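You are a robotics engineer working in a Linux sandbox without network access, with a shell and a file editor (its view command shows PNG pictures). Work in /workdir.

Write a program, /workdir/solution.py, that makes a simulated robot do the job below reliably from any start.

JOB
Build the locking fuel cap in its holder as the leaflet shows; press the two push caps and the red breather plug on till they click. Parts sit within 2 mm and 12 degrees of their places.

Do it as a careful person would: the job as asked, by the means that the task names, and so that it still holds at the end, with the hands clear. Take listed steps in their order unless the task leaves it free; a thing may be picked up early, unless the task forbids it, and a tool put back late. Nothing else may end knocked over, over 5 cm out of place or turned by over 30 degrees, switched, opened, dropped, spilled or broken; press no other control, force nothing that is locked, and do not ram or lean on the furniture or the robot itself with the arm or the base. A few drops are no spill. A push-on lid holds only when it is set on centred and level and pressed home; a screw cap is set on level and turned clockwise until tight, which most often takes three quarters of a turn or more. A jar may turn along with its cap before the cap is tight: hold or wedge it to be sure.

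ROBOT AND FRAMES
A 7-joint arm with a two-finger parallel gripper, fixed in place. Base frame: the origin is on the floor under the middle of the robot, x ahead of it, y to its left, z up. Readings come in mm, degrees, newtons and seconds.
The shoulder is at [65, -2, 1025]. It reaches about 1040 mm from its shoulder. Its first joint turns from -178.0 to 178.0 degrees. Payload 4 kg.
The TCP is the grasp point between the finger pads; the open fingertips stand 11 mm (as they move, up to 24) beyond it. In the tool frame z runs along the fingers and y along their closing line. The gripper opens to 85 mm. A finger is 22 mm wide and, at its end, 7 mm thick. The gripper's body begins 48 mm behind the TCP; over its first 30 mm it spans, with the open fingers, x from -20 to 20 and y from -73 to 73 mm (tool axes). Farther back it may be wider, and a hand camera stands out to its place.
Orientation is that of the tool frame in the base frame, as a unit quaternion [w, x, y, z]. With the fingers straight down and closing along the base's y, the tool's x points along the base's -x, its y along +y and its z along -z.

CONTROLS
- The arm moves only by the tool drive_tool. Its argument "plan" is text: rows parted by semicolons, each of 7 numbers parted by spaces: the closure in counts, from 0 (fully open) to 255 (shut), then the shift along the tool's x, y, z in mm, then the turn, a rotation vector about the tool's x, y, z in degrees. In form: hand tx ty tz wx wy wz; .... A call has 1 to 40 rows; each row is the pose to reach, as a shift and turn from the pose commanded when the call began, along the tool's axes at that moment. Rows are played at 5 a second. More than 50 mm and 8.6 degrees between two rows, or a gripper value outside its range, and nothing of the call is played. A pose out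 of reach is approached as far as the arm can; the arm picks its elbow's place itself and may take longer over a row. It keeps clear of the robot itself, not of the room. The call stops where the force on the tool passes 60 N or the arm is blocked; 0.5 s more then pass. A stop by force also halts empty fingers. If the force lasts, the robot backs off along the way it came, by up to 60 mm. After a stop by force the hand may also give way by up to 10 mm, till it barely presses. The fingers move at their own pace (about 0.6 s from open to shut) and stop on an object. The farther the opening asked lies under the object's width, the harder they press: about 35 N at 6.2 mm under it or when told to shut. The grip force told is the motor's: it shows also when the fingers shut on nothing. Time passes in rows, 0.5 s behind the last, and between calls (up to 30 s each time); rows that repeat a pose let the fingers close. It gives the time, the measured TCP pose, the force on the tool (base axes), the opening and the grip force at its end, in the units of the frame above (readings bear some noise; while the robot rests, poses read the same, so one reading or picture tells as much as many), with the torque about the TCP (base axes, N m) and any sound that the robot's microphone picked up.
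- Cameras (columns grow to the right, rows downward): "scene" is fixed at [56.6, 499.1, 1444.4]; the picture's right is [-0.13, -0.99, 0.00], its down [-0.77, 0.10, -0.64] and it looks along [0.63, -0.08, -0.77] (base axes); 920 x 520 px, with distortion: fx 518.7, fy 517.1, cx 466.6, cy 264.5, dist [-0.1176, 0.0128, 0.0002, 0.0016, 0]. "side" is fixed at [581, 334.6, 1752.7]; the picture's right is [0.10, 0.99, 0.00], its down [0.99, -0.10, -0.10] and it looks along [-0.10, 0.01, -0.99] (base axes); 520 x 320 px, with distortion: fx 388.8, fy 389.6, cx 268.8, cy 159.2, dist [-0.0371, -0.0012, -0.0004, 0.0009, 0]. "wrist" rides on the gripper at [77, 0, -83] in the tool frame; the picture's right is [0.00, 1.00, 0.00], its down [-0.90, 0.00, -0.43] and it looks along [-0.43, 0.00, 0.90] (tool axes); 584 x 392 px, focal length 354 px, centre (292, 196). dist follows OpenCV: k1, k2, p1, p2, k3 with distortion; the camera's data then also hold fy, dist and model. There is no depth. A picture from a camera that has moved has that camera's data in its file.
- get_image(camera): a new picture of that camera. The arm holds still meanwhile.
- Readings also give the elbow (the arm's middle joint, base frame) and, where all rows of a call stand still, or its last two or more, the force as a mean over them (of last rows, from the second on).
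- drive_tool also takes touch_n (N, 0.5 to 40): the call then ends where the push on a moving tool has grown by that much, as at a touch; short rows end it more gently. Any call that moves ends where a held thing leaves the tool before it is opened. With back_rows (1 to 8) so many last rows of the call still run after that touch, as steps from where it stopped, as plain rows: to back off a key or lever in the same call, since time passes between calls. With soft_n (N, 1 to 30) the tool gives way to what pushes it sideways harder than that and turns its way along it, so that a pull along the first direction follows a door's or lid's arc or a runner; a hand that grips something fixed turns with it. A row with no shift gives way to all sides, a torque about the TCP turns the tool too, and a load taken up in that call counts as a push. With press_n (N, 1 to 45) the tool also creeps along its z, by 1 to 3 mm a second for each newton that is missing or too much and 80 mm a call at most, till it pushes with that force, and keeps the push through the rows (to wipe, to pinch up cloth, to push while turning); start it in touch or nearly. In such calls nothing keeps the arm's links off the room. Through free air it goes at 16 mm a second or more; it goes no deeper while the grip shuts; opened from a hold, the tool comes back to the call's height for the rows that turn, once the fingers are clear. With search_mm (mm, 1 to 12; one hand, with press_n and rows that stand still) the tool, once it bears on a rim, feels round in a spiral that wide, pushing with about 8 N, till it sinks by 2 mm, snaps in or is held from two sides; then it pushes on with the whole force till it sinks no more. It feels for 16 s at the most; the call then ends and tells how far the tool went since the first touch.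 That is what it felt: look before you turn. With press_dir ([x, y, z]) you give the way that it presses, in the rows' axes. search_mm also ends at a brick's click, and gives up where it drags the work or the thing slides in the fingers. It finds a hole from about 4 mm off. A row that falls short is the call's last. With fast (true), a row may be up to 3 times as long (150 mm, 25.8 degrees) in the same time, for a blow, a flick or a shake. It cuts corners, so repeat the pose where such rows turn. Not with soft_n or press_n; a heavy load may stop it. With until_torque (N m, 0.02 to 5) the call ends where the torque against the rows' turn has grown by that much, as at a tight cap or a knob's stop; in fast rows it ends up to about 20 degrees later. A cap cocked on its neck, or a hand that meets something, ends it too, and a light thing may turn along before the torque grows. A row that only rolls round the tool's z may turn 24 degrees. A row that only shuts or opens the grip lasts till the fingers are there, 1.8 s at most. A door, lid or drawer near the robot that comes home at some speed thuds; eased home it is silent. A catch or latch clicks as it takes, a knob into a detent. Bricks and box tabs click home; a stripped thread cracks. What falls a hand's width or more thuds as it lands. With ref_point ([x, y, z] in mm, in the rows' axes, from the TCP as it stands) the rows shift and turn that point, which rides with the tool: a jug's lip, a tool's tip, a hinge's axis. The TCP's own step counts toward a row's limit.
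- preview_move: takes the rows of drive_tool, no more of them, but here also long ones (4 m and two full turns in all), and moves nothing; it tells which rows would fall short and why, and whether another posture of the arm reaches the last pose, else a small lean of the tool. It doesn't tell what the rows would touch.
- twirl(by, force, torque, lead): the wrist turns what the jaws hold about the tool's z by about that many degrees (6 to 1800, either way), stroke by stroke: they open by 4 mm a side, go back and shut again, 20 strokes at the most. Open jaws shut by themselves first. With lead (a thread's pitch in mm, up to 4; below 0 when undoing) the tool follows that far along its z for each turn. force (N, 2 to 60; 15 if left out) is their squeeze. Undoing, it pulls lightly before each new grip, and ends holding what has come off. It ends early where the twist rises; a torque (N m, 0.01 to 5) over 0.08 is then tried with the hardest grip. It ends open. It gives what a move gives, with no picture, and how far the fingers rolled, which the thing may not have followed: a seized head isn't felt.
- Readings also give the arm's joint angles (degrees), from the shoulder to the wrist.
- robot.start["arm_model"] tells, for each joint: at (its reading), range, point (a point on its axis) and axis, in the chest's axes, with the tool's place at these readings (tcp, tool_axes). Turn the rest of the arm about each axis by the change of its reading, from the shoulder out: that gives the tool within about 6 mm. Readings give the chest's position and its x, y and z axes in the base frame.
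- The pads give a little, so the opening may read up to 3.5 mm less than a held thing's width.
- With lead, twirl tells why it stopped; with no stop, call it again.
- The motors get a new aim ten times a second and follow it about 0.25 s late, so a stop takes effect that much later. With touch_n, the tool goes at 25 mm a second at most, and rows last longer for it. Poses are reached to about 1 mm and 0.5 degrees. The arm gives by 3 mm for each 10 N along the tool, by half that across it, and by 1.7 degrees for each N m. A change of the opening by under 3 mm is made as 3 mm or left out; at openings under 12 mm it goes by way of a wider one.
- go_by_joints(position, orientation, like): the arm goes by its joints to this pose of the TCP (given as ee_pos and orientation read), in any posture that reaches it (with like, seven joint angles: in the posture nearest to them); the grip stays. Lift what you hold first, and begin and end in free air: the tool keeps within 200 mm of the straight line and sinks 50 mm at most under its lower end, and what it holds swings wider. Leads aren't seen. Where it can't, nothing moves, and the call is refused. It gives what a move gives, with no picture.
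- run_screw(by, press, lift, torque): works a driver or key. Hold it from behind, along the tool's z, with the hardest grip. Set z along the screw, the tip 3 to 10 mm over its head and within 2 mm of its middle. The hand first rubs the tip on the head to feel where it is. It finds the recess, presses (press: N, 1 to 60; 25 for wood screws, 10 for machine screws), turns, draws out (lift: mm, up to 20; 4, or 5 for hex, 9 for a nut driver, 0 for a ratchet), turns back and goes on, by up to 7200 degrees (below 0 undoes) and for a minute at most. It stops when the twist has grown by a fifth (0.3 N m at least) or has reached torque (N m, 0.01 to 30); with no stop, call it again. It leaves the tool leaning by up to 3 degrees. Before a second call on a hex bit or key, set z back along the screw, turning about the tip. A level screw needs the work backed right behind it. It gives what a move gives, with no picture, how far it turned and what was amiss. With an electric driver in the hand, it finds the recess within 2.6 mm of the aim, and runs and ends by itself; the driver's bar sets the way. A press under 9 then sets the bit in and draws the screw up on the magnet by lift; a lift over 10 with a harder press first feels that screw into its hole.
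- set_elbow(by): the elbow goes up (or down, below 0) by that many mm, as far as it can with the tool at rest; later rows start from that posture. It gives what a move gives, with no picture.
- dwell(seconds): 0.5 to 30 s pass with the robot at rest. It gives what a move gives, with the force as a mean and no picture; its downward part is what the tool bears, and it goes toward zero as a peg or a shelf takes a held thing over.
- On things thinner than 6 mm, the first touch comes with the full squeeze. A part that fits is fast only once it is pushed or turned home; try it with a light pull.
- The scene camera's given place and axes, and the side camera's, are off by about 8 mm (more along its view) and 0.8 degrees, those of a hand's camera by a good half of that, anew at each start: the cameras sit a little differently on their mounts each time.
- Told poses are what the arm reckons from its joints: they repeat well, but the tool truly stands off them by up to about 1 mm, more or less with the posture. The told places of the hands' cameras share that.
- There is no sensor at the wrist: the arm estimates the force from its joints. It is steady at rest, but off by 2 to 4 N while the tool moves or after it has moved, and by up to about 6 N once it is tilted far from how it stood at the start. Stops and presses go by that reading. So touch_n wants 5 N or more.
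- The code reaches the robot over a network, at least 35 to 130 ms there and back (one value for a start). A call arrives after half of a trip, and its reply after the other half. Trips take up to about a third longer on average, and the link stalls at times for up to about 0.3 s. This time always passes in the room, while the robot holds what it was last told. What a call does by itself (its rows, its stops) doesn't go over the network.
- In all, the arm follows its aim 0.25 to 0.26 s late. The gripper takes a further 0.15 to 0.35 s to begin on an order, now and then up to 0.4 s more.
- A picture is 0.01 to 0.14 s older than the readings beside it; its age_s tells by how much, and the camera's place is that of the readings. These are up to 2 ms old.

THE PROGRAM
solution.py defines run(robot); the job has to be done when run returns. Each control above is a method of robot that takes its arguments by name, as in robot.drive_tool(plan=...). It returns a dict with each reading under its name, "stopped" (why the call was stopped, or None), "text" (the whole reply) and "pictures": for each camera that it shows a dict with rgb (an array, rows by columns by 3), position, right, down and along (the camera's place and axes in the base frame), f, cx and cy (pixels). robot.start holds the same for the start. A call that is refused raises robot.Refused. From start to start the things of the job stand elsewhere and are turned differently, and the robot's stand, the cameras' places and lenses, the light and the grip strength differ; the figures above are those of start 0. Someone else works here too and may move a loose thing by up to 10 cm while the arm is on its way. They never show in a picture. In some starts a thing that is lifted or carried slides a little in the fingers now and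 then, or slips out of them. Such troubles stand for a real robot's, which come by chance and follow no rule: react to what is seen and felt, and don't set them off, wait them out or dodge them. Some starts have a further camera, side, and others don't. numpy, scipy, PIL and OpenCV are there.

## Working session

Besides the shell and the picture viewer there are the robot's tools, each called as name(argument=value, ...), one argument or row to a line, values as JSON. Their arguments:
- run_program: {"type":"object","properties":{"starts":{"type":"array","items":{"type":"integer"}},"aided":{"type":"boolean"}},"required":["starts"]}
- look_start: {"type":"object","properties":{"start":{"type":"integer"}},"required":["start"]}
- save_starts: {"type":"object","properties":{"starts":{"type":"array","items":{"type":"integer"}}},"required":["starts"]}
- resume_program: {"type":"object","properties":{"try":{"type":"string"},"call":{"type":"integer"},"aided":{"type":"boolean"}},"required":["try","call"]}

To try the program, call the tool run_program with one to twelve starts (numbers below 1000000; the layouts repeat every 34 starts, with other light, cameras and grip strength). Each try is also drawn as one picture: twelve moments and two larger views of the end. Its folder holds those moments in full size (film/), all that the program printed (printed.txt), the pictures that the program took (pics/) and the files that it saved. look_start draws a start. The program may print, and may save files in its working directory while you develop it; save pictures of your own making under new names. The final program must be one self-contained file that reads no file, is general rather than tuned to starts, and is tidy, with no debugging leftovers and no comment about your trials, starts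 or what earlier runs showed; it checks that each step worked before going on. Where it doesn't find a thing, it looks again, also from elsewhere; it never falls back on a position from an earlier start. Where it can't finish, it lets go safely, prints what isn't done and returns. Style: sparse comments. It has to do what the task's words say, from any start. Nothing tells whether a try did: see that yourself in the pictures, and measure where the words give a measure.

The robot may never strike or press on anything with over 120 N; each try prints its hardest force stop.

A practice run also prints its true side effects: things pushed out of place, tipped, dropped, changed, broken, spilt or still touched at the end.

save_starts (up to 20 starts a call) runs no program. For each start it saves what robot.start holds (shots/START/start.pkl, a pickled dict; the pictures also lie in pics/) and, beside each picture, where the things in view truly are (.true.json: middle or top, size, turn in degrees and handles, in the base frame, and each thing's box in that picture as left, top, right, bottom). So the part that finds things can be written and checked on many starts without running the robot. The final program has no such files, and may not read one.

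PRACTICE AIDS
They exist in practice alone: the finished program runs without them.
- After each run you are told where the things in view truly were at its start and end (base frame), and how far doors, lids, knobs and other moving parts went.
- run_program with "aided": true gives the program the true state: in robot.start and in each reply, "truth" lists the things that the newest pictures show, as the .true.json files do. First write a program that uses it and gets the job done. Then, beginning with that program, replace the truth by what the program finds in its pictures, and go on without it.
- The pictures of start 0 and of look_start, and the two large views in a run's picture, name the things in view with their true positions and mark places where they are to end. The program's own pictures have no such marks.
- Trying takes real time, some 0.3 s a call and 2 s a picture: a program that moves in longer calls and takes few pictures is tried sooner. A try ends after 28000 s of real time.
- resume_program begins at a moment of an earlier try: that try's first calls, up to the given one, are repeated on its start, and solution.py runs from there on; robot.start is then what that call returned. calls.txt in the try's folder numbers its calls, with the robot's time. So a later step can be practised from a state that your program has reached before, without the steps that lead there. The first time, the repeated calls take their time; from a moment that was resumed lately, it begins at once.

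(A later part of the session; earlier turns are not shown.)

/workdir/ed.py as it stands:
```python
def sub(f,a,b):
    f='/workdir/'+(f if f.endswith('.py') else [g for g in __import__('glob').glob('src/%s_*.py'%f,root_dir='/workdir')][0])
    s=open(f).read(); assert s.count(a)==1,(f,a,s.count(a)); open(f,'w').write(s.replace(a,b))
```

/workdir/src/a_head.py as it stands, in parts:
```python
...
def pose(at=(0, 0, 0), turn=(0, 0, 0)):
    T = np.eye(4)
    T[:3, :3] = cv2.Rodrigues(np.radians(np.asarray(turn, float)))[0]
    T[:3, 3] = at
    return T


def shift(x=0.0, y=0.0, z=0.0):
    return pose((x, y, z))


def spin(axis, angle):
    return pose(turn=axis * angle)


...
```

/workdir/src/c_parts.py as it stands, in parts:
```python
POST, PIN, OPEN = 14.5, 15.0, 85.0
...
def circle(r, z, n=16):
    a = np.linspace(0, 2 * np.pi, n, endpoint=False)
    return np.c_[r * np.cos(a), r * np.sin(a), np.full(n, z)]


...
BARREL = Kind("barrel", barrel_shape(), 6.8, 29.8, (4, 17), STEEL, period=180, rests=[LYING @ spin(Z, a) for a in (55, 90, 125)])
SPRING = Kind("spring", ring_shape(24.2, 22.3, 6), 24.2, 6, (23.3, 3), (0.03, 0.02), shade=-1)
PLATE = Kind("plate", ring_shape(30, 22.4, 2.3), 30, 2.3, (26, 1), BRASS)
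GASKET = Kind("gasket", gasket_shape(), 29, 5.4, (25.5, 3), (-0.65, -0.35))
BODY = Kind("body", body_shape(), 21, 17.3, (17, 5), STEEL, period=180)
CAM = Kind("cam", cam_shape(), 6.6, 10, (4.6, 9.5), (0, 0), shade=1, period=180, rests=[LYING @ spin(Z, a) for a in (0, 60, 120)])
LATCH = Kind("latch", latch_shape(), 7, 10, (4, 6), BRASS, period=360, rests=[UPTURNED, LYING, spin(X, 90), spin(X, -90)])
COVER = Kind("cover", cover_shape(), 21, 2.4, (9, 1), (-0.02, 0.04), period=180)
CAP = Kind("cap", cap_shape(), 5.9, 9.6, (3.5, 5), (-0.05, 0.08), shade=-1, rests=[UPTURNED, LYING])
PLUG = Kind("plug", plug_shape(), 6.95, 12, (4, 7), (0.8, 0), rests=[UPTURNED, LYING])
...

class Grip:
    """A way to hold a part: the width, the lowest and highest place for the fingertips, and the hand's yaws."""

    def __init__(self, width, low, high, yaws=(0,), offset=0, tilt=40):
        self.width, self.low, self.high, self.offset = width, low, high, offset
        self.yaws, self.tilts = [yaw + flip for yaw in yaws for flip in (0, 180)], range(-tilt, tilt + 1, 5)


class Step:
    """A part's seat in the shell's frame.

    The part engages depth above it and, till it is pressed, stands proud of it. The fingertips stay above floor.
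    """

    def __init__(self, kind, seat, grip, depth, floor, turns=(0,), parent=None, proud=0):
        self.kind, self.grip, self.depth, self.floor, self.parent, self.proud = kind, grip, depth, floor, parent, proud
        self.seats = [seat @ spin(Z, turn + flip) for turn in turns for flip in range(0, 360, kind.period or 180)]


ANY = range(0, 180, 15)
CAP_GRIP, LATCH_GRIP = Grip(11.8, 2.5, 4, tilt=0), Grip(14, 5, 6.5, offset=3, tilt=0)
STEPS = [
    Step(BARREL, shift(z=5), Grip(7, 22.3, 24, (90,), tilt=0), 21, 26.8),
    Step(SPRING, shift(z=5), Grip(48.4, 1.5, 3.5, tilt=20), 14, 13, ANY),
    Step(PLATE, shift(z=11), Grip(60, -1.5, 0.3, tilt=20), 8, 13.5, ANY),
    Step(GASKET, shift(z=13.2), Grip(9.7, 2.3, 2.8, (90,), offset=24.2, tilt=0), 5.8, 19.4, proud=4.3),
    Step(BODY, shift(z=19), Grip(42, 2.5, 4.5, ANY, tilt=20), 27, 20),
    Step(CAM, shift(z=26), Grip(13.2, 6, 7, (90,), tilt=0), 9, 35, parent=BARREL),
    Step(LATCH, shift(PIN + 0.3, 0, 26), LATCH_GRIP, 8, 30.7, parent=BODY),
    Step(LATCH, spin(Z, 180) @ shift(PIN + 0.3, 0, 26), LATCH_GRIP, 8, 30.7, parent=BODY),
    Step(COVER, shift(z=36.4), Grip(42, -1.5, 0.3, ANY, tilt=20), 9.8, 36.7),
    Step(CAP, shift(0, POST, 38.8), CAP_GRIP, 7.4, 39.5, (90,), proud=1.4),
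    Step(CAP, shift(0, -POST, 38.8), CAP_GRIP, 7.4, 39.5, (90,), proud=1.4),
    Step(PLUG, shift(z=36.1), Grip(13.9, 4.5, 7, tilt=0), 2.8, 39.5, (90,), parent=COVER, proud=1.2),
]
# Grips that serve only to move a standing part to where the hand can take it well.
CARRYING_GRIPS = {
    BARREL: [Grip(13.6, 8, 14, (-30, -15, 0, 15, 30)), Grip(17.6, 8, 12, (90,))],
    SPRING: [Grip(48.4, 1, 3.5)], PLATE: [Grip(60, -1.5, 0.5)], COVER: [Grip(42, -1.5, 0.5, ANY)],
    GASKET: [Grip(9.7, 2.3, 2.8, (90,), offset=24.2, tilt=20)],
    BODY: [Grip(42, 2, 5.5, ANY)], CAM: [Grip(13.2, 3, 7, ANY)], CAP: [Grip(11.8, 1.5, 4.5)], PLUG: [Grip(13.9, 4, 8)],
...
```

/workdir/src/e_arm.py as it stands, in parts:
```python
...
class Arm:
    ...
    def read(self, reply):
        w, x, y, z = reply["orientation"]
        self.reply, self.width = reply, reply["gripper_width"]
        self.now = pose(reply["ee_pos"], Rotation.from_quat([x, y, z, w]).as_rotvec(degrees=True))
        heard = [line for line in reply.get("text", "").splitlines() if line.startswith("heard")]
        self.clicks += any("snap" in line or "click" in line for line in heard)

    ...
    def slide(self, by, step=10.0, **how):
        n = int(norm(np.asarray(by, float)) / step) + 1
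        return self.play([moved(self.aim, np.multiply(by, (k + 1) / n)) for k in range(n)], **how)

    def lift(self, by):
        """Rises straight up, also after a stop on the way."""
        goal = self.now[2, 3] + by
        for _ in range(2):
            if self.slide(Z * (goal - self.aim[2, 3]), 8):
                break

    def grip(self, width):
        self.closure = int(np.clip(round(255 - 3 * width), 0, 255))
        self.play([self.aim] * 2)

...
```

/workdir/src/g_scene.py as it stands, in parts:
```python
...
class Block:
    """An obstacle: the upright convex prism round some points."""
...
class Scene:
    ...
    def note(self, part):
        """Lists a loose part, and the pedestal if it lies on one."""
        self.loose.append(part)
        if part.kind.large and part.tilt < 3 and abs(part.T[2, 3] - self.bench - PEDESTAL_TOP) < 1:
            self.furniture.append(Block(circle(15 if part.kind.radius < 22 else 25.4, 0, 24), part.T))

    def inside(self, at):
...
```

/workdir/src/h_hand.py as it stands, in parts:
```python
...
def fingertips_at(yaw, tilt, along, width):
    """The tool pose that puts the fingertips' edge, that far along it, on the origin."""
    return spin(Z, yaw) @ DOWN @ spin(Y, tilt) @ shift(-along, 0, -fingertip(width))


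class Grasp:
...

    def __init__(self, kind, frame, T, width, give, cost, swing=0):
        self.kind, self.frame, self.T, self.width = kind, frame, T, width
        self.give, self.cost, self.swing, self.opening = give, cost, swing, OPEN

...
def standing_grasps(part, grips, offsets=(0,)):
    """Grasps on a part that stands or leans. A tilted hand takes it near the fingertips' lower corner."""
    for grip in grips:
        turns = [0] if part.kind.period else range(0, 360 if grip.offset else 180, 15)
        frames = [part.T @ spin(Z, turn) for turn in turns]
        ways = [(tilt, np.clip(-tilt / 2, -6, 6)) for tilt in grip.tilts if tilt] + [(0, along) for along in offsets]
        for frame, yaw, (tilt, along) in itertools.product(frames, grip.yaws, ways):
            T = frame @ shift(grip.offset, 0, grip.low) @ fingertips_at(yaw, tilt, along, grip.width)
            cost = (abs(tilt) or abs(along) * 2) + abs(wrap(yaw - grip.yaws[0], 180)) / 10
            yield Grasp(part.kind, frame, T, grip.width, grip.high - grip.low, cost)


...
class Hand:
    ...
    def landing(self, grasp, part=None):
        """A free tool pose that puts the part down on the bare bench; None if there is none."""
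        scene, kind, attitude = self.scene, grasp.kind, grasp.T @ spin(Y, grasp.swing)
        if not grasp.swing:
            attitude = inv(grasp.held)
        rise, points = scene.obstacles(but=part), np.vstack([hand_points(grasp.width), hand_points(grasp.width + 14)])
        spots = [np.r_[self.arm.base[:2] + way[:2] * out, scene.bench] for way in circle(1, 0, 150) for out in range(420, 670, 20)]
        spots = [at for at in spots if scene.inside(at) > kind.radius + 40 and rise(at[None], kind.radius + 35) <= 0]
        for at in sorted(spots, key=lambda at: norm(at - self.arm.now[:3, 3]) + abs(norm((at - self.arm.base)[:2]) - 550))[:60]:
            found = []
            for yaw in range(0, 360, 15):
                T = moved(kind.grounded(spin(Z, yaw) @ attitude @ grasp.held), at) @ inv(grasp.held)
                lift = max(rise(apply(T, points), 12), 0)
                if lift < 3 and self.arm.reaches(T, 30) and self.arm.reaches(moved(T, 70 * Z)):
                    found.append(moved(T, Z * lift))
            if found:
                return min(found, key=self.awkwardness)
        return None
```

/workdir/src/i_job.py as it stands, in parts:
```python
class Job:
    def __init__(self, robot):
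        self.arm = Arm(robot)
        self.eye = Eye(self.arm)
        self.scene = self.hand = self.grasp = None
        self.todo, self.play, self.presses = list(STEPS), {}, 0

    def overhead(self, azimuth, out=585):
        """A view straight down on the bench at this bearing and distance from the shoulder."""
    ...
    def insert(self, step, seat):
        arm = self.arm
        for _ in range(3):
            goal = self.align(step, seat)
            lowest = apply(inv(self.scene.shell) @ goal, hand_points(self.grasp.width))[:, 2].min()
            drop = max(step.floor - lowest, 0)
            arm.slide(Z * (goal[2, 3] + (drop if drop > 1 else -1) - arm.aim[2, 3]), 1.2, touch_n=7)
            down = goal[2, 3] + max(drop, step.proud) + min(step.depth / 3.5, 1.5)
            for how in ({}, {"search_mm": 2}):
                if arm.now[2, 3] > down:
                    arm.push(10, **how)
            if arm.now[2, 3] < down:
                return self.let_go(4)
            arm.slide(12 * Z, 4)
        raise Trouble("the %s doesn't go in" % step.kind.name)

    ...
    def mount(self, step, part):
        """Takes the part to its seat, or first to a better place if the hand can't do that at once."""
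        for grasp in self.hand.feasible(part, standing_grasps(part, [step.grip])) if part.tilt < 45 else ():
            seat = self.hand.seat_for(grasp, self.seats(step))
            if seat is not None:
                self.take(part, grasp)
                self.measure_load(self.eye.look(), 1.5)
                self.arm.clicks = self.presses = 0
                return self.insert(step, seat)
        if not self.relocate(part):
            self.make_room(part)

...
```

resume_program(
  try="030_start8",
  call=126,
  aided=true,
)

```text
start 8: the program ran to its end; ended at 287 s after 101 calls; force stops 0; side effects: none; picture: runs/034_start8/film.png
truly, at the start (base frame, mm): fuel cap barrel middle [654.0, 276.0, 755.0], turned -84.0 degrees; seal spring middle [370.0, 424.0, 763.0], turned -44.0 degrees; seal plate middle [438.0, 357.0, 761.0], turned -44.0 degrees; rubber gasket middle [303.0, 355.0, 762.0], turned -44.0 degrees; latch body middle [648.0, 363.0, 749.0], turned -27.0 degrees; drive cam middle [807.0, 248.0, 745.0], turned -160.0 degrees; brass latch middle [686.0, 114.0, 757.0], turned -43.0 degrees; brass latch middle [722.0, 68.0, 757.0], turned -57.0 degrees; latch cover middle [711.0, 168.0, 761.0], turned -41.0 degrees; push cap middle [632.0, 212.0, 745.0], turned -23.0 degrees; push cap middle [533.0, 0.0, 745.0], turned 127.0 degrees; breather plug middle [524.0, 96.0, 746.0], turned -159.0 degrees; ring board middle [371.0, 356.0, 751.0], turned -44.0 degrees; fuel cap shell middle [557.0, 288.0, 771.0], turned -45.0 degrees
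truly, at the end (base frame, mm): fuel cap barrel middle [558.0, 288.0, 768.0], turned -46.0 degrees; seal plate middle [558.0, 289.0, 760.0], turned -60.0 degrees; rubber gasket middle [305.0, 355.0, 762.0], turned -36.0 degrees; latch body middle [648.0, 363.0, 749.0], turned -27.0 degrees; drive cam middle [807.0, 248.0, 745.0], turned -160.0 degrees; brass latch middle [686.0, 114.0, 757.0], turned -43.0 degrees; brass latch middle [722.0, 68.0, 757.0], turned -57.0 degrees; latch cover middle [711.0, 168.0, 761.0], turned -41.0 degrees; push cap middle [632.0, 212.0, 745.0], turned -23.0 degrees; push cap middle [533.0, 0.0, 745.0], turned 127.0 degrees; breather plug middle [524.0, 96.0, 746.0], turned -159.0 degrees; ring board middle [372.0, 355.0, 751.0], turned -44.0 degrees; fuel cap shell middle [558.0, 289.0, 771.0], turned -45.0 degrees
25 0.7 1.3 [303.0, 355.0, 762.0] [z 781.4 w 18.0 f 0.0 Fz 1][z 782.2 w 10.1 f 37.0 Fz 0][z 797.3 w 10.1 f 37.4 Fz -3][z 796.8 w 10.1 f 36.8 Fz -0] [([303.0, 356.0, 778.0], 1)] [([303.0, 355.0, 778.0], 1)]
25 0.7 1.3 [303.0, 355.0, 762.0] [z 781.0 w 18.5 f 0.0 Fz -1][z 782.1 w 10.1 f 37.0 Fz 1][z 797.0 w 10.1 f 36.5 Fz -2][z 796.9 w 10.1 f 36.4 Fz -2] [([303.0, 355.0, 778.0], 1)] [([303.0, 355.0, 777.0], 1)]
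25 5 1.3 [303.0, 355.0, 762.0] [z 781.0 w 18.0 f 0.0 Fz -0][z 782.0 w 9.6 f 15.8 Fz 1][z 797.1 w 9.6 f 15.2 Fz -3][z 797.0 w 9.6 f 15.3 Fz -1] [([303.0, 355.0, 778.0], 1)] [([303.0, 355.0, 778.0], 1)]
25 0.7 0.3 [303.0, 355.0, 762.0] [z 780.4 w 17.5 f 0.0 Fz -1][z 782.2 w 9.6 f 36.5 Fz 2][z 797.6 w 9.6 f 36.3 Fz -2][z 797.3 w 9.1 f 36.9 Fz -2] [([303.0, 355.0, 778.0], 3)] [([303.0, 355.0, 778.0], 3)]
30 0.7 1 [303.0, 355.0, 762.0] [z 780.2 w 18.0 f 0.0 Fz 1][z 780.8 w 9.6 f 36.7 Fz 4][z 795.6 w 9.6 f 36.8 Fz -1][z 795.6 w 9.6 f 37.0 Fz -3] [([304.0, 355.0, 777.0], 2)] [([303.0, 354.0, 778.0], 2)]
30 5 1 [304.0, 355.0, 762.0] [z 780.4 w 18.0 f 0.2 Fz -0][z 780.6 w 9.6 f 16.4 Fz 3][z 796.1 w 9.6 f 16.7 Fz -2][z 795.2 w 9.6 f 16.1 Fz 0] [([304.0, 354.0, 779.0], 3)] [([304.0, 354.0, 778.0], 3)]
20 0.7 1 [304.0, 355.0, 762.0] [z 782.0 w 17.5 f 0.1 Fz 1][z 783.4 w 9.6 f 37.2 Fz 4][z 798.6 w 9.6 f 36.6 Fz -2][z 798.9 w 9.6 f 36.4 Fz 0] [([304.0, 355.0, 779.0], 3)] [([304.0, 355.0, 779.0], 3)]
20 5 1 [304.0, 355.0, 762.0] [z 782.4 w 18.0 f 0.0 Fz 0][z 783.6 w 9.6 f 16.1 Fz 1][z 798.3 w 9.6 f 16.0 Fz -2][z 798.5 w 9.6 f 15.5 Fz -0] [([305.0, 355.0, 778.0], 2)] [([305.0, 355.0, 778.0], 2)]
25 0.7 2 [304.0, 355.0, 762.0] [z 782.2 w 17.5 f 0.1 Fz -1][z 782.3 w 9.6 f 36.2 Fz 0][z 797.8 w 9.6 f 36.6 Fz -1][z 797.2 w 9.6 f 36.5 Fz -1] [([305.0, 355.0, 778.0], 0)] [([305.0, 355.0, 778.0], 0)]
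```

```bash
cd /workdir && python - <<'EOF'
from ed import sub
s=open('src/c_parts.py').read(); i=s.index('class Grip:')
s=s[:i]+'''class Grip:
    """A way to hold a part: the width, the lowest and highest place for the fingertips, and the hand's yaws.

    The grip lies offset along the part's x and leans that way by roll. In the shell the fingertips stay above floor.
    """

    def __init__(self, width, low, high, yaws=(0,), offset=0, tilt=0, roll=0, floor=0):
        self.width, self.low, self.high, self.offset, self.roll, self.floor = width, low, high, offset, roll, floor
        self.yaws, self.tilts = [yaw + flip for yaw in yaws for flip in (0, 180)], range(-tilt, tilt + 1, 5)


class Step:
    """A part's seat in the shell's frame. The part engages depth above it and, till it is pressed, stands proud."""

    def __init__(self, kind, seat, grips, depth, turns=(0,), parent=None, proud=0):
        self.kind, self.grips, self.depth, self.parent, self.proud = kind, grips, depth, parent, proud
        self.seats = [seat @ spin(Z, turn + flip) for turn in turns for flip in range(0, 360, kind.period or 180)]


ANY = range(0, 180, 15)
CAP_GRIPS, LATCH_GRIPS = [Grip(11.8, 2.5, 4, floor=39.5)], [Grip(14, 5, 6.5, offset=3, floor=30.7)]
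# The gasket is taken by its wall, so that it stays round; on its pedestal only a leaning hand gets deep enough.
GASKET_GRIPS = [Grip(9.7, 0.6, 1.2, (90,), offset=24.2, floor=19.4),
                Grip(9.7, -1, -0.4, (90,), offset=22.8, roll=25, floor=13.3)]
STEPS = [
    Step(BARREL, shift(z=5), [Grip(7, 22.3, 24, (90,), floor=26.8)], 21),
    Step(SPRING, shift(z=5), [Grip(48.4, 1.5, 3.5, tilt=20, floor=13)], 14, ANY),
    Step(PLATE, shift(z=11), [Grip(60, -1.5, 0.3, tilt=20, floor=13.5)], 8, ANY),
    Step(GASKET, shift(z=13.2), GASKET_GRIPS, 7, proud=4.3),
    Step(BODY, shift(z=19), [Grip(42, 2.5, 4.5, ANY, tilt=20, floor=20)], 27),
    Step(CAM, shift(z=26), [Grip(13.2, 6, 7, (90,), floor=35)], 9, parent=BARREL),
    Step(LATCH, shift(PIN + 0.3, 0, 26), LATCH_GRIPS, 8, parent=BODY),
    Step(LATCH, spin(Z, 180) @ shift(PIN + 0.3, 0, 26), LATCH_GRIPS, 8, parent=BODY),
    Step(COVER, shift(z=36.4), [Grip(42, -1.5, 0.3, ANY, tilt=20, floor=36.7)], 9.8),
    Step(CAP, shift(0, POST, 38.8), CAP_GRIPS, 7.4, (90,), proud=1.4),
    Step(CAP, shift(0, -POST, 38.8), CAP_GRIPS, 7.4, (90,), proud=1.4),
    Step(PLUG, shift(z=36.1), [Grip(13.9, 4.5, 7, floor=39.5)], 2.8, (90,), parent=COVER, proud=1.2),
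]
# Grips that serve only to move a standing part to where the hand can take it well.
CARRYING_GRIPS = {
    BARREL: [Grip(13.6, 8, 14, (0, -30, -15, 15, 30), tilt=40), Grip(17.6, 8, 12, (90,), tilt=40)],
    SPRING: [Grip(48.4, 1, 3.5, tilt=40)],
    PLATE: [Grip(60, -1.5, 0.5, tilt=40)],
    GASKET: [Grip(9.7, 0.6, 1.2, (90,), offset=24.2, tilt=30), GASKET_GRIPS[1]],
    BODY: [Grip(42, 2, 5.5, ANY, tilt=40)],
    CAM: [Grip(13.2, 3, 7, ANY, tilt=40)],
    LATCH: [Grip(14, 3, 6.5, tilt=40), Grip(19.9, 0.5, 0.8, (90,), offset=2.25)],
    COVER: [Grip(42, -1.5, 0.5, ANY, tilt=40)],
    CAP: [Grip(11.8, 1.5, 4.5, tilt=40)],
    PLUG: [Grip(13.9, 4, 8, tilt=40)],
}


'''
open('src/c_parts.py','w').write(s)
sub('h','''def __init__(self, kind, frame, T, width, give, cost, swing=0):
        self.kind, self.frame, self.T, self.width = kind, frame, T, width
''','''def __init__(self, kind, frame, T, width, give, cost, swing=0, floor=0):
        self.kind, self.frame, self.T, self.width, self.floor = kind, frame, T, width, floor
''')
sub('h','''            T = frame @ shift(grip.offset, 0, grip.low) @ fingertips_at(yaw, tilt, along, grip.width)
''','''            T = frame @ pose((grip.offset, 0, grip.low), Y * grip.roll) @ fingertips_at(yaw, tilt, along, grip.width)
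''')
sub('h','''grip.high - grip.low, cost)''','''grip.high - grip.low, cost + grip.roll, floor=grip.floor)''')
sub('h','''if lift < 3 and self''','''if lift < (7 if kind.large else 3) and self''')
sub('i','''standing_grasps(part, [step.grip])''','''standing_grasps(part, step.grips)''')
sub('i','''max(step.floor - lowest, 0)''','''max(self.grasp.floor - lowest, 0)''')
sub('i','''        self.grasp = None
        self.arm.lift(40)
''','''        self.grasp = None
        self.arm.slide(-8 * self.arm.aim[:3, 2], 4)
        self.arm.lift(32)
''')
sub('g','''            self.furniture.append(Block(circle(15 if part.kind.radius < 22 else 25.4, 0, 24), part.T))
''','''            tiers = [(15, 0)] if part.kind.radius < 22 else [(25.4, 0), (21, 2.5)]
            self.furniture += [Block(circle(r, top, 24), part.T) for r, top in tiers]
''')
EOF
head -3 src/d_view.py; awk '/======== 6 latch/{p=1} /======== 7 latch/{p=0} p' runs/030_start12/log.txt | cut -c1-170 | grep -v "lag\|measure_shell\|shell_in" | head -14;  awk '/======== 10 cap/{p=1} /======== 11/{p=0} p' runs/030_start12/log.txt | cut -c1-190 | grep -v "lag\|measure_shell\|shell_in\|advance\|recover" | head -64
```

```text
class View:
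    """A picture of the hand camera, with the camera's and the tool's pose."""

 301   448  advance ======== 6 latch
 306   458    examine -> latch 0.88 at [716.82  55.45 751.77] yaw -52 tilt 0 TRUE d[-0.2 -0.7  0.2] yaw -52.0 tilt 0 foot 752.0 pic 99
 306   458   take tilt 0 yaw 128 open 28 give 1.5 cost 3 swing 0 posture [ 71.23  65.96 -56.8 ]
 309   463    take fit pic 100 q 0.89 d [ 0.16 -0.06  0.  ] r [0.   0.   0.07]
 311   466    . {'touch_n': 8} z 780.8 F [0.3, -0.8, 0.3] w 27.6  
 312   466    take fit pic 101 q 0.89 d [-0.2  -0.32  0.  ] r [-0.    0.    0.11]
 314   468   take -> w 13.9 f 25.9
 315   468    measure_load fit pic 102 q 0.82 d [ 0.37  0.12 -0.  ] r [0.  0.  0.3]
 317   471      measure_load fit pic 103 q 0.57 d [ 1.   -0.11 -0.  ] r [0.   0.   0.27]
 317   471      TROUBLE the latch has moved in the fingers pic 103
 317   471  recover 
 318   472   put_down 
 320   477    . {'touch_n': 7} z 771.1 F [-1.1, -2.0, 6.0] w 13.9  
 323   481   put_down -> latch 0.00 at [549.09 170.05 742.08] yaw 15 tilt 0 TRUE d[ 18.7 105.4  53.9] yaw -46.0 tilt 1 foot 796.0
 484   738    examine -> cap 0.86 at [602.72 184.12 739.77] yaw 0 tilt 0 TRUE d[ 0.3 -0.1  0.4] yaw 12.0 tilt 0 foot 740.0 pic 152
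 484   738   take tilt 0 yaw -165 open 26 give 1.5 cost 3 swing 0 posture [159.89  49.42  -3.74]
 487   743    take fit pic 153 q 0.84 d [-0.43 -0.39 -0.  ] r [ 0. -0.  0.]
 489   746    . {'touch_n': 8} z 766.6 F [0.4, -1.4, -0.6] w 25.7  
 490   746    take fit pic 154 q 0.84 d [ 0.11  0.17 -0.  ] r [0. 0. 0.]
 492   749   take -> w 12.0 f 23.5
 493   749    measure_load fit pic 155 q 0.60 d [-0.12  0.01 -0.  ] r [ 0.  0. -0.]
 494   751     . {} z 831.6 F [-0.9, 0.0, 0.2] w 3.1 stopped in row 6: the held thing left the tool; the commanded pose is now the measured one ['stopped in row 6: the held thing left the to
 494   751     TROUBLE the arm was stopped on its way pic 155
 500   760    examine_seat -> 0.04 d [ 0.45 -0.03  0.44] tilt 0 pic 157 TRUE d[20.3 20.2  0.6] yaw 21.0 tilt 0 foot 787.0
 500   760    examine -> cap 0.27 at [570.52 300.79 802.42] yaw 174 tilt 180 TRUE d[-2.5 -1.8 -5.6] yaw 21.0 tilt 0 foot 787.0 pic 157
 500   760    search_for ('cap', 0)
 505   767    search_for -> ['cap 0.60 at [576.65  58.35 739.77] yaw -0 tilt 0 TRUE d[-0.7  0.6  1.4] yaw -133.0 tilt 89 foot 738.0']
 510   777    examine -> cap 0.29 at [574.41  55.12 745.66] yaw -134 tilt 90 TRUE d[-1.8  0.4  0.3] yaw -133.0 tilt 89 foot 738.0 pic 161
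 510   777    search_for ('cap', 1)
 521   792    search_for -> ['cap 0.68 at [576.52  58.64 739.77] yaw -0 tilt 0 TRUE d[-0.5  0.4  1.4] yaw -133.0 tilt 89 foot 738.0']
 526   803    examine -> cap 0.52 at [579.52  55.52 745.66] yaw -49 tilt 90 TRUE d[-0.4 -0.1  0.3] yaw -133.0 tilt 89 foot 738.0 pic 168
 526   803   relocate 
 526   803   make_room 
 526   803    TROUBLE the hand can't get at the cap pic 168
 533   814    examine -> cap 0.47 at [579.09  60.16 745.66] yaw 33 tilt 90 TRUE d[0.9 1.5 0.3] yaw -133.0 tilt 89 foot 738.0 pic 170
 533   814   relocate 
 533   814   make_room 
 533   814    TROUBLE the hand can't get at the cap pic 170
 540   825    examine -> cap 0.45 at [575.81  54.9  749.39] yaw -129 tilt 117 TRUE d[-2.6  0.8 -1.3] yaw -133.0 tilt 89 foot 738.0 pic 172
 540   825   relocate 
 540   825   make_room 
 540   825    TROUBLE the hand can't get at the cap pic 172
 547   836    examine -> cap 0.43 at [579.04  59.64 745.66] yaw 30 tilt 90 TRUE d[1.1 1.8 0.3] yaw -133.0 tilt 89 foot 738.0 pic 174
 547   836   relocate 
 547   836   make_room 
 547   836    TROUBLE the hand can't get at the cap pic 174
 554   848    examine -> cap 0.39 at [577.38  58.45 749.37] yaw -100 tilt 180 TRUE d[-1.4  0.5  1.4] yaw -133.0 tilt 89 foot 738.0 pic 176
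 554   848   relocate 
 554   848   make_room 
 554   848    TROUBLE the hand can't get at the cap pic 176
 561   860    examine -> cap 0.46 at [578.92  59.71 745.66] yaw 36 tilt 90 TRUE d[0.9 2.1 0.3] yaw -133.0 tilt 89 foot 738.0 pic 178
 561   860   relocate 
 561   860    take tilt 10 yaw 36 open 18 give 1.6 cost 57 swing 80 posture [ 268.56   26.29 -135.04]
 564   871     take fit pic 179 q 0.26 d [-0.    0.33 -0.43] r [-0.48 -0.   -0.  ]
 566   873     . {'touch_n': 8} z 773.1 F [-0.1, -0.7, -1.1] w 17.5 stopped in row 6: the force on the tool changed by as much as was asked; the commanded pose now lies on the row's line, as
 566   873     TROUBLE the fingers met something beside the cap pic 179
 573   886    examine -> cap 0.42 at [578.81  60.25 745.66] yaw 47 tilt 90 TRUE d[0.5 2.3 0.3] yaw -133.0 tilt 89 foot 738.0 pic 181
 573   886   relocate 
 573   886    take tilt 5 yaw 47 open 22 give 2.5 cost 61 swing 75 posture [ 239.79   34.7  -131.7 ]
 576   896     take fit pic 182 q 0.36 d [ 0.   -0.67 -0.7 ] r [-2.54  0.   -0.  ]
 578   898     . {'touch_n': 8} z 765.5 F [-0.7, -0.4, -0.9] w 22.1  
 579   898     take fit pic 183 q 0.32 d [-0.    0.03  0.36] r [0.15 0.   0.  ]
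 581   901    take -> w 9.6 f 22.5
 581   901    put_down 
 583   909     . {'touch_n': 7} z 760.1 F [0.0, 0.0, -0.3] w 9.6 stopped in row 8: the force on the tool changed by as much as was asked; the commanded pose now lies on the row's line, as fa
 586   913    put_down -> cap 0.00 at [579.84   0.9  743.38] yaw 105 tilt 16 TRUE d[-4.2 59.3 -2. ] yaw -133.0 tilt 89 foot 738.0
 591   923    examine -> cap 0.64 at [581.04   2.21 739.77] yaw -0 tilt 0 TRUE d[-1.  -0.2  1.4] yaw 104.0 tilt 89 foot 738.0 pic 185
 591   923   take tilt 0 yaw 180 open 26 give 1.5 cost 3 swing 0 posture [211.73  42.11  -0.24]
 594   929    take fit pic 186 q 0.66 d [-0.51 -0.32  0.  ] r [ 0.  0. -0.]
 596   932    . {'touch_n': 8} z 766.3 F [0.0, 0.7, 0.0] w 25.2  
 597   932    take fit pic 187 q 0.59 d [-0.64 -0.16 -0.  ] r [0. 0. 0.]
 599   934   take -> w 12.5 f 27.3
 600   934    measure_load fit pic 188 q 0.66 d [-0.32 -0.16 -0.  ] r [ 0.  0. -0.]
 602   937      measure_load fit pic 189 q 0.58 d [-0.22  0.19 -0.  ] r [-0. -0.  0.]
 604   938      measure_load fit pic 190 q 0.58 d [-0.07  0.06 -0.  ] r [-0.  0.  0.]
 605   939    align -> goal z 813.9 now-goal [0.27 0.04]
 606   942    . {'touch_n': 7} z 819.5 F [0.0, 0.0, -0.2] w 11.3 stopped in row 11: the force on the tool changed by as much as was asked; the commanded pose now lies on the row's line, as f
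 607   944    . {'press_n': 10} z 813.1 F [2.1, 1.9, 5.1] w 11.3  
```

```bash
cd /workdir && ./mk.sh && wc -l src/*.py solution.py && cat mk.sh && cat dbg.py | head -120
```

```text
1641 solution.py
    77 src/a_head.py
   123 src/b_shape.py
   207 src/c_parts.py
   157 src/d_view.py
   119 src/e_arm.py
   103 src/f_eye.py
   285 src/g_scene.py
   151 src/h_hand.py
   339 src/i_job.py
  1641 solution.py
  3202 total
#!/bin/bash
cd /workdir; if [ "$1" = final ]; then cat src/*.py > solution.py; else cat src/*.py dbg.py > solution.py; fi; python -c "exec(open('/workdir/solution.py').read())" && wc -l solution.py


import pickle as _pk, time as _tm, traceback as _tb
np.set_printoptions(suppress=True, precision=2, linewidth=200)
_G = dict(n=0, truth=None, pic=None, log=[], ctx=[], t=0, job=None)
_NAME = {'fuel cap barrel':'barrel','seal spring':'spring','seal plate':'plate','rubber gasket':'gasket','latch body':'body','drive cam':'cam','brass latch':'latch','latch cover':'cover','push cap':'cap','breather plug':'plug','fuel cap shell':'shell'}
_SKIP = ('time_s','ee_pos','orientation','force','ft_torque','gripper_width','finger_force','joint angles','elbow','chest position','chest axes',"joints allow a turn about the tool's z of",'mean force','stops so far')
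_F = []
def _p(*a):
    _F.append(' '.join(str(x) for x in ('%4d %5.0f' % (_G['n'], _G['t']), ' ' * len(_G['ctx'])) + a))
class _Spy:
    def __init__(s, r): s.r = r; s.start = r.start; s.Refused = r.Refused
    def __getattr__(s, k):
        def f(**a):
            _G['n'] += 1; out = getattr(s.r, k)(**a); _G['t'] = out.get('time_s', _G['t'])
            if k == 'get_image': _G['truth'] = out.get('truth'); _G['pic'] = out['pictures'][a['camera']]
            else:
                extra = [l[:130] for l in out['text'].split('\n') if l.split(':')[0] not in _SKIP and l.strip()]
                how = {q: v for q, v in a.items() if q not in ('plan', 'press_dir')}
                if out['stopped'] or extra or (how and k == 'drive_tool'): _p('.', how if k == 'drive_tool' else k, 'z', out['ee_pos'][2], 'F', out['force'], 'w', out['gripper_width'], out['stopped'] or '', extra or '')
            return out
        return f
def _tr(kind, at):
    c = [t for t in _G['truth'] or [] if _NAME.get(t['name']) == kind]
    if not c: return ''
    t = min(c, key=lambda t: norm(np.array(t['centre']) - at))
    return 'TRUE d%s yaw %s tilt %s foot %s' % ((np.array(t['centre']) - at).round(1), t['yaw'], t['tilt'], t['foot_top_z'][0])
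def _wrap(cls, name, before=None, after=None):
    f = getattr(cls, name)
    def g(*a, **k):
        if before: _p(name, before(*a, **k))
        _G['ctx'].append(name)
        try: out = f(*a, **k)
        except Trouble as e:
            if not getattr(e, 'told', 0): e.told = 1; _p('TROUBLE', e, 'pic', len(_G['log']) - 1)
            raise
        finally: _G['ctx'].pop()
        if after: _p(name, '->', after(out, *a, **k))
        return out
    setattr(cls, name, g)
_look = Eye.look
def _lk(s):
    v = _look(s); j = _G['job']; g = j and j.grasp; v.index = len(_G['log'])
    _G['log'].append(dict({k: x for k, x in _G['pic'].items() if k != 'rgb'}, jpg=cv2.imencode('.jpg', v.rgb, [1, 97, cv2.IMWRITE_JPEG_SAMPLING_FACTOR, cv2.IMWRITE_JPEG_SAMPLING_FACTOR_444])[1], tag='/'.join(_G['ctx']), kind=g.kind.name if g else j and j.todo and j.todo[0].kind.name, w=s.arm.width, cam=v.cam, tool=v.tool, truth=_G['truth'], n=_G['n'],
        held=g.held if g else None, shell=j and j.scene and j.scene.shell, holder=j and j.scene and j.scene.holder, assembly=j and j.scene and [T for _, T in j.scene.assembly], white=j and j.scene and j.scene.white))
    return v
Eye.look = _lk
_fit = fit
def fit(views, shape, prior, *a, **k):
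    T, q = _fit(views, shape, prior, *a, **k)
    if _G['ctx'] and _G['ctx'][-1] in ('take', 'measure_load', 'shell_in', 'check_seated') or _G['ctx'][-1:] == ['measure_shell'] and shape is not HOLDER:
        _G['fits'] = _G.get('fits', []) + [(q, prior, T)]
        if _G['ctx'][-1] != 'check_seated':
            _p(_G['ctx'][-1], 'fit pic', views[-1].index, 'q %.2f' % q, 'd', (inv(prior) @ T)[:3, 3], 'r', turn_of(inv(prior) @ T))
    return T, q
_ps = lambda p: '%s %.2f at %s yaw %.0f tilt %.0f %s' % (p.kind.name, p.score, p.T[:3, 3], yaw_of(p.T), p.tilt, _tr(p.kind.name, p.middle))
_wrap(Job, 'set_up', after=lambda o, j: 'holder %s yaw %.1f fault %s %s flats %d leaflet %s loose %s' % (j.scene.holder[:3, 3], yaw_of(j.scene.holder), j.eye.fault[:3, 3], turn_of(j.eye.fault), len(j.scene.flats), j.scene.leaflet is not None, [(p.kind.name, round(p.score, 2)) for p in j.scene.loose]))
_wrap(Job, 'advance', before=lambda j, s: '======== %d ' % (12 - len(j.todo)) + s.kind.name)
_wrap(Job, 'search_for', before=lambda j, k, near, e: (k.name, e), after=lambda o, j, k, near, e: [_ps(p) for p in j.scene.loose if p.kind is k])
_wrap(Scene, 'examine', after=lambda o, s, v, p: _ps(o) + ' pic %d' % v[1].index)
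_wrap(Job, 'take', before=lambda j, p, g: 'tilt %.0f yaw %.0f open %.0f give %.1f cost %.0f swing %.0f posture %s' % (norm(yaw_and_lean(g.T)[1]), yaw_and_lean(g.T)[0], g.opening, g.give, g.cost, g.swing, np.array(j.arm.posture(g.T))), after=lambda o, j, p, g: 'w %.1f f %.1f' % (j.arm.width, j.arm.reply['finger_force']))
_wrap(Job, 'measure_load'); _wrap(Scene, 'shell_in'); _wrap(Scene, 'measure_shell')
_wrap(Job, 'align', after=lambda o, j, s, seat: 'goal z %.1f now-goal %s' % (o[2, 3], (j.arm.now - o)[:2, 3]))
_wrap(Job, 'insert'); _wrap(Scene, 'examine_seat', after=lambda o, s, v, k, seat, d: '%.2f d %s tilt %.0f pic %d %s' % (o.score, (inv(s.shell @ seat) @ o.T)[:3, 3], o.tilt, v[1].index, _tr(k.name, apply(s.shell @ seat, k.middle)))); _wrap(Job, 'make_room', before=lambda j, p: ''); _wrap(Job, 'press', before=lambda j, s: 'home z %.1f' % (j.scene.shell[2, 3] + s.seats[0][2, 3] + (5 + fingertip(47) if s.kind is GASKET else s.kind.height + fingertip(0))))
_wrap(Job, 'relocate', before=lambda j, p: ''); _wrap(Job, 'put_down', before=lambda j, *a: '', after=lambda o, j, *a: _ps(j.scene.loose[-1])); _wrap(Job, 'recover', before=lambda j: ''); _wrap(Job, 'locate')
_init = Job.__init__
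def _in(j, r): _init(j, r); _G['job'] = j
Job.__init__ = _in
_run = run
def run(robot):
    try: _run(_Spy(robot))
    except Exception: _p(_tb.format_exc()); print(_tb.format_exc()[-600:])
    finally:
        _p('END'); open('log.txt', 'w').write('\n'.join(_F) + '\n'); _pk.dump(_G['log'], open('shots.pkl', 'wb'))
_play = Arm.play
def _pl(a, poses, **how):
    ok = _play(a, poses, **how)
    if ok and _G['ctx'][-1:] in (['align'], ['insert']): _p('lag', len(poses), (a.now - a.aim)[:3, 3], (a.now - poses[-1])[:3, 3])
    return ok
Arm.play = _pl
```

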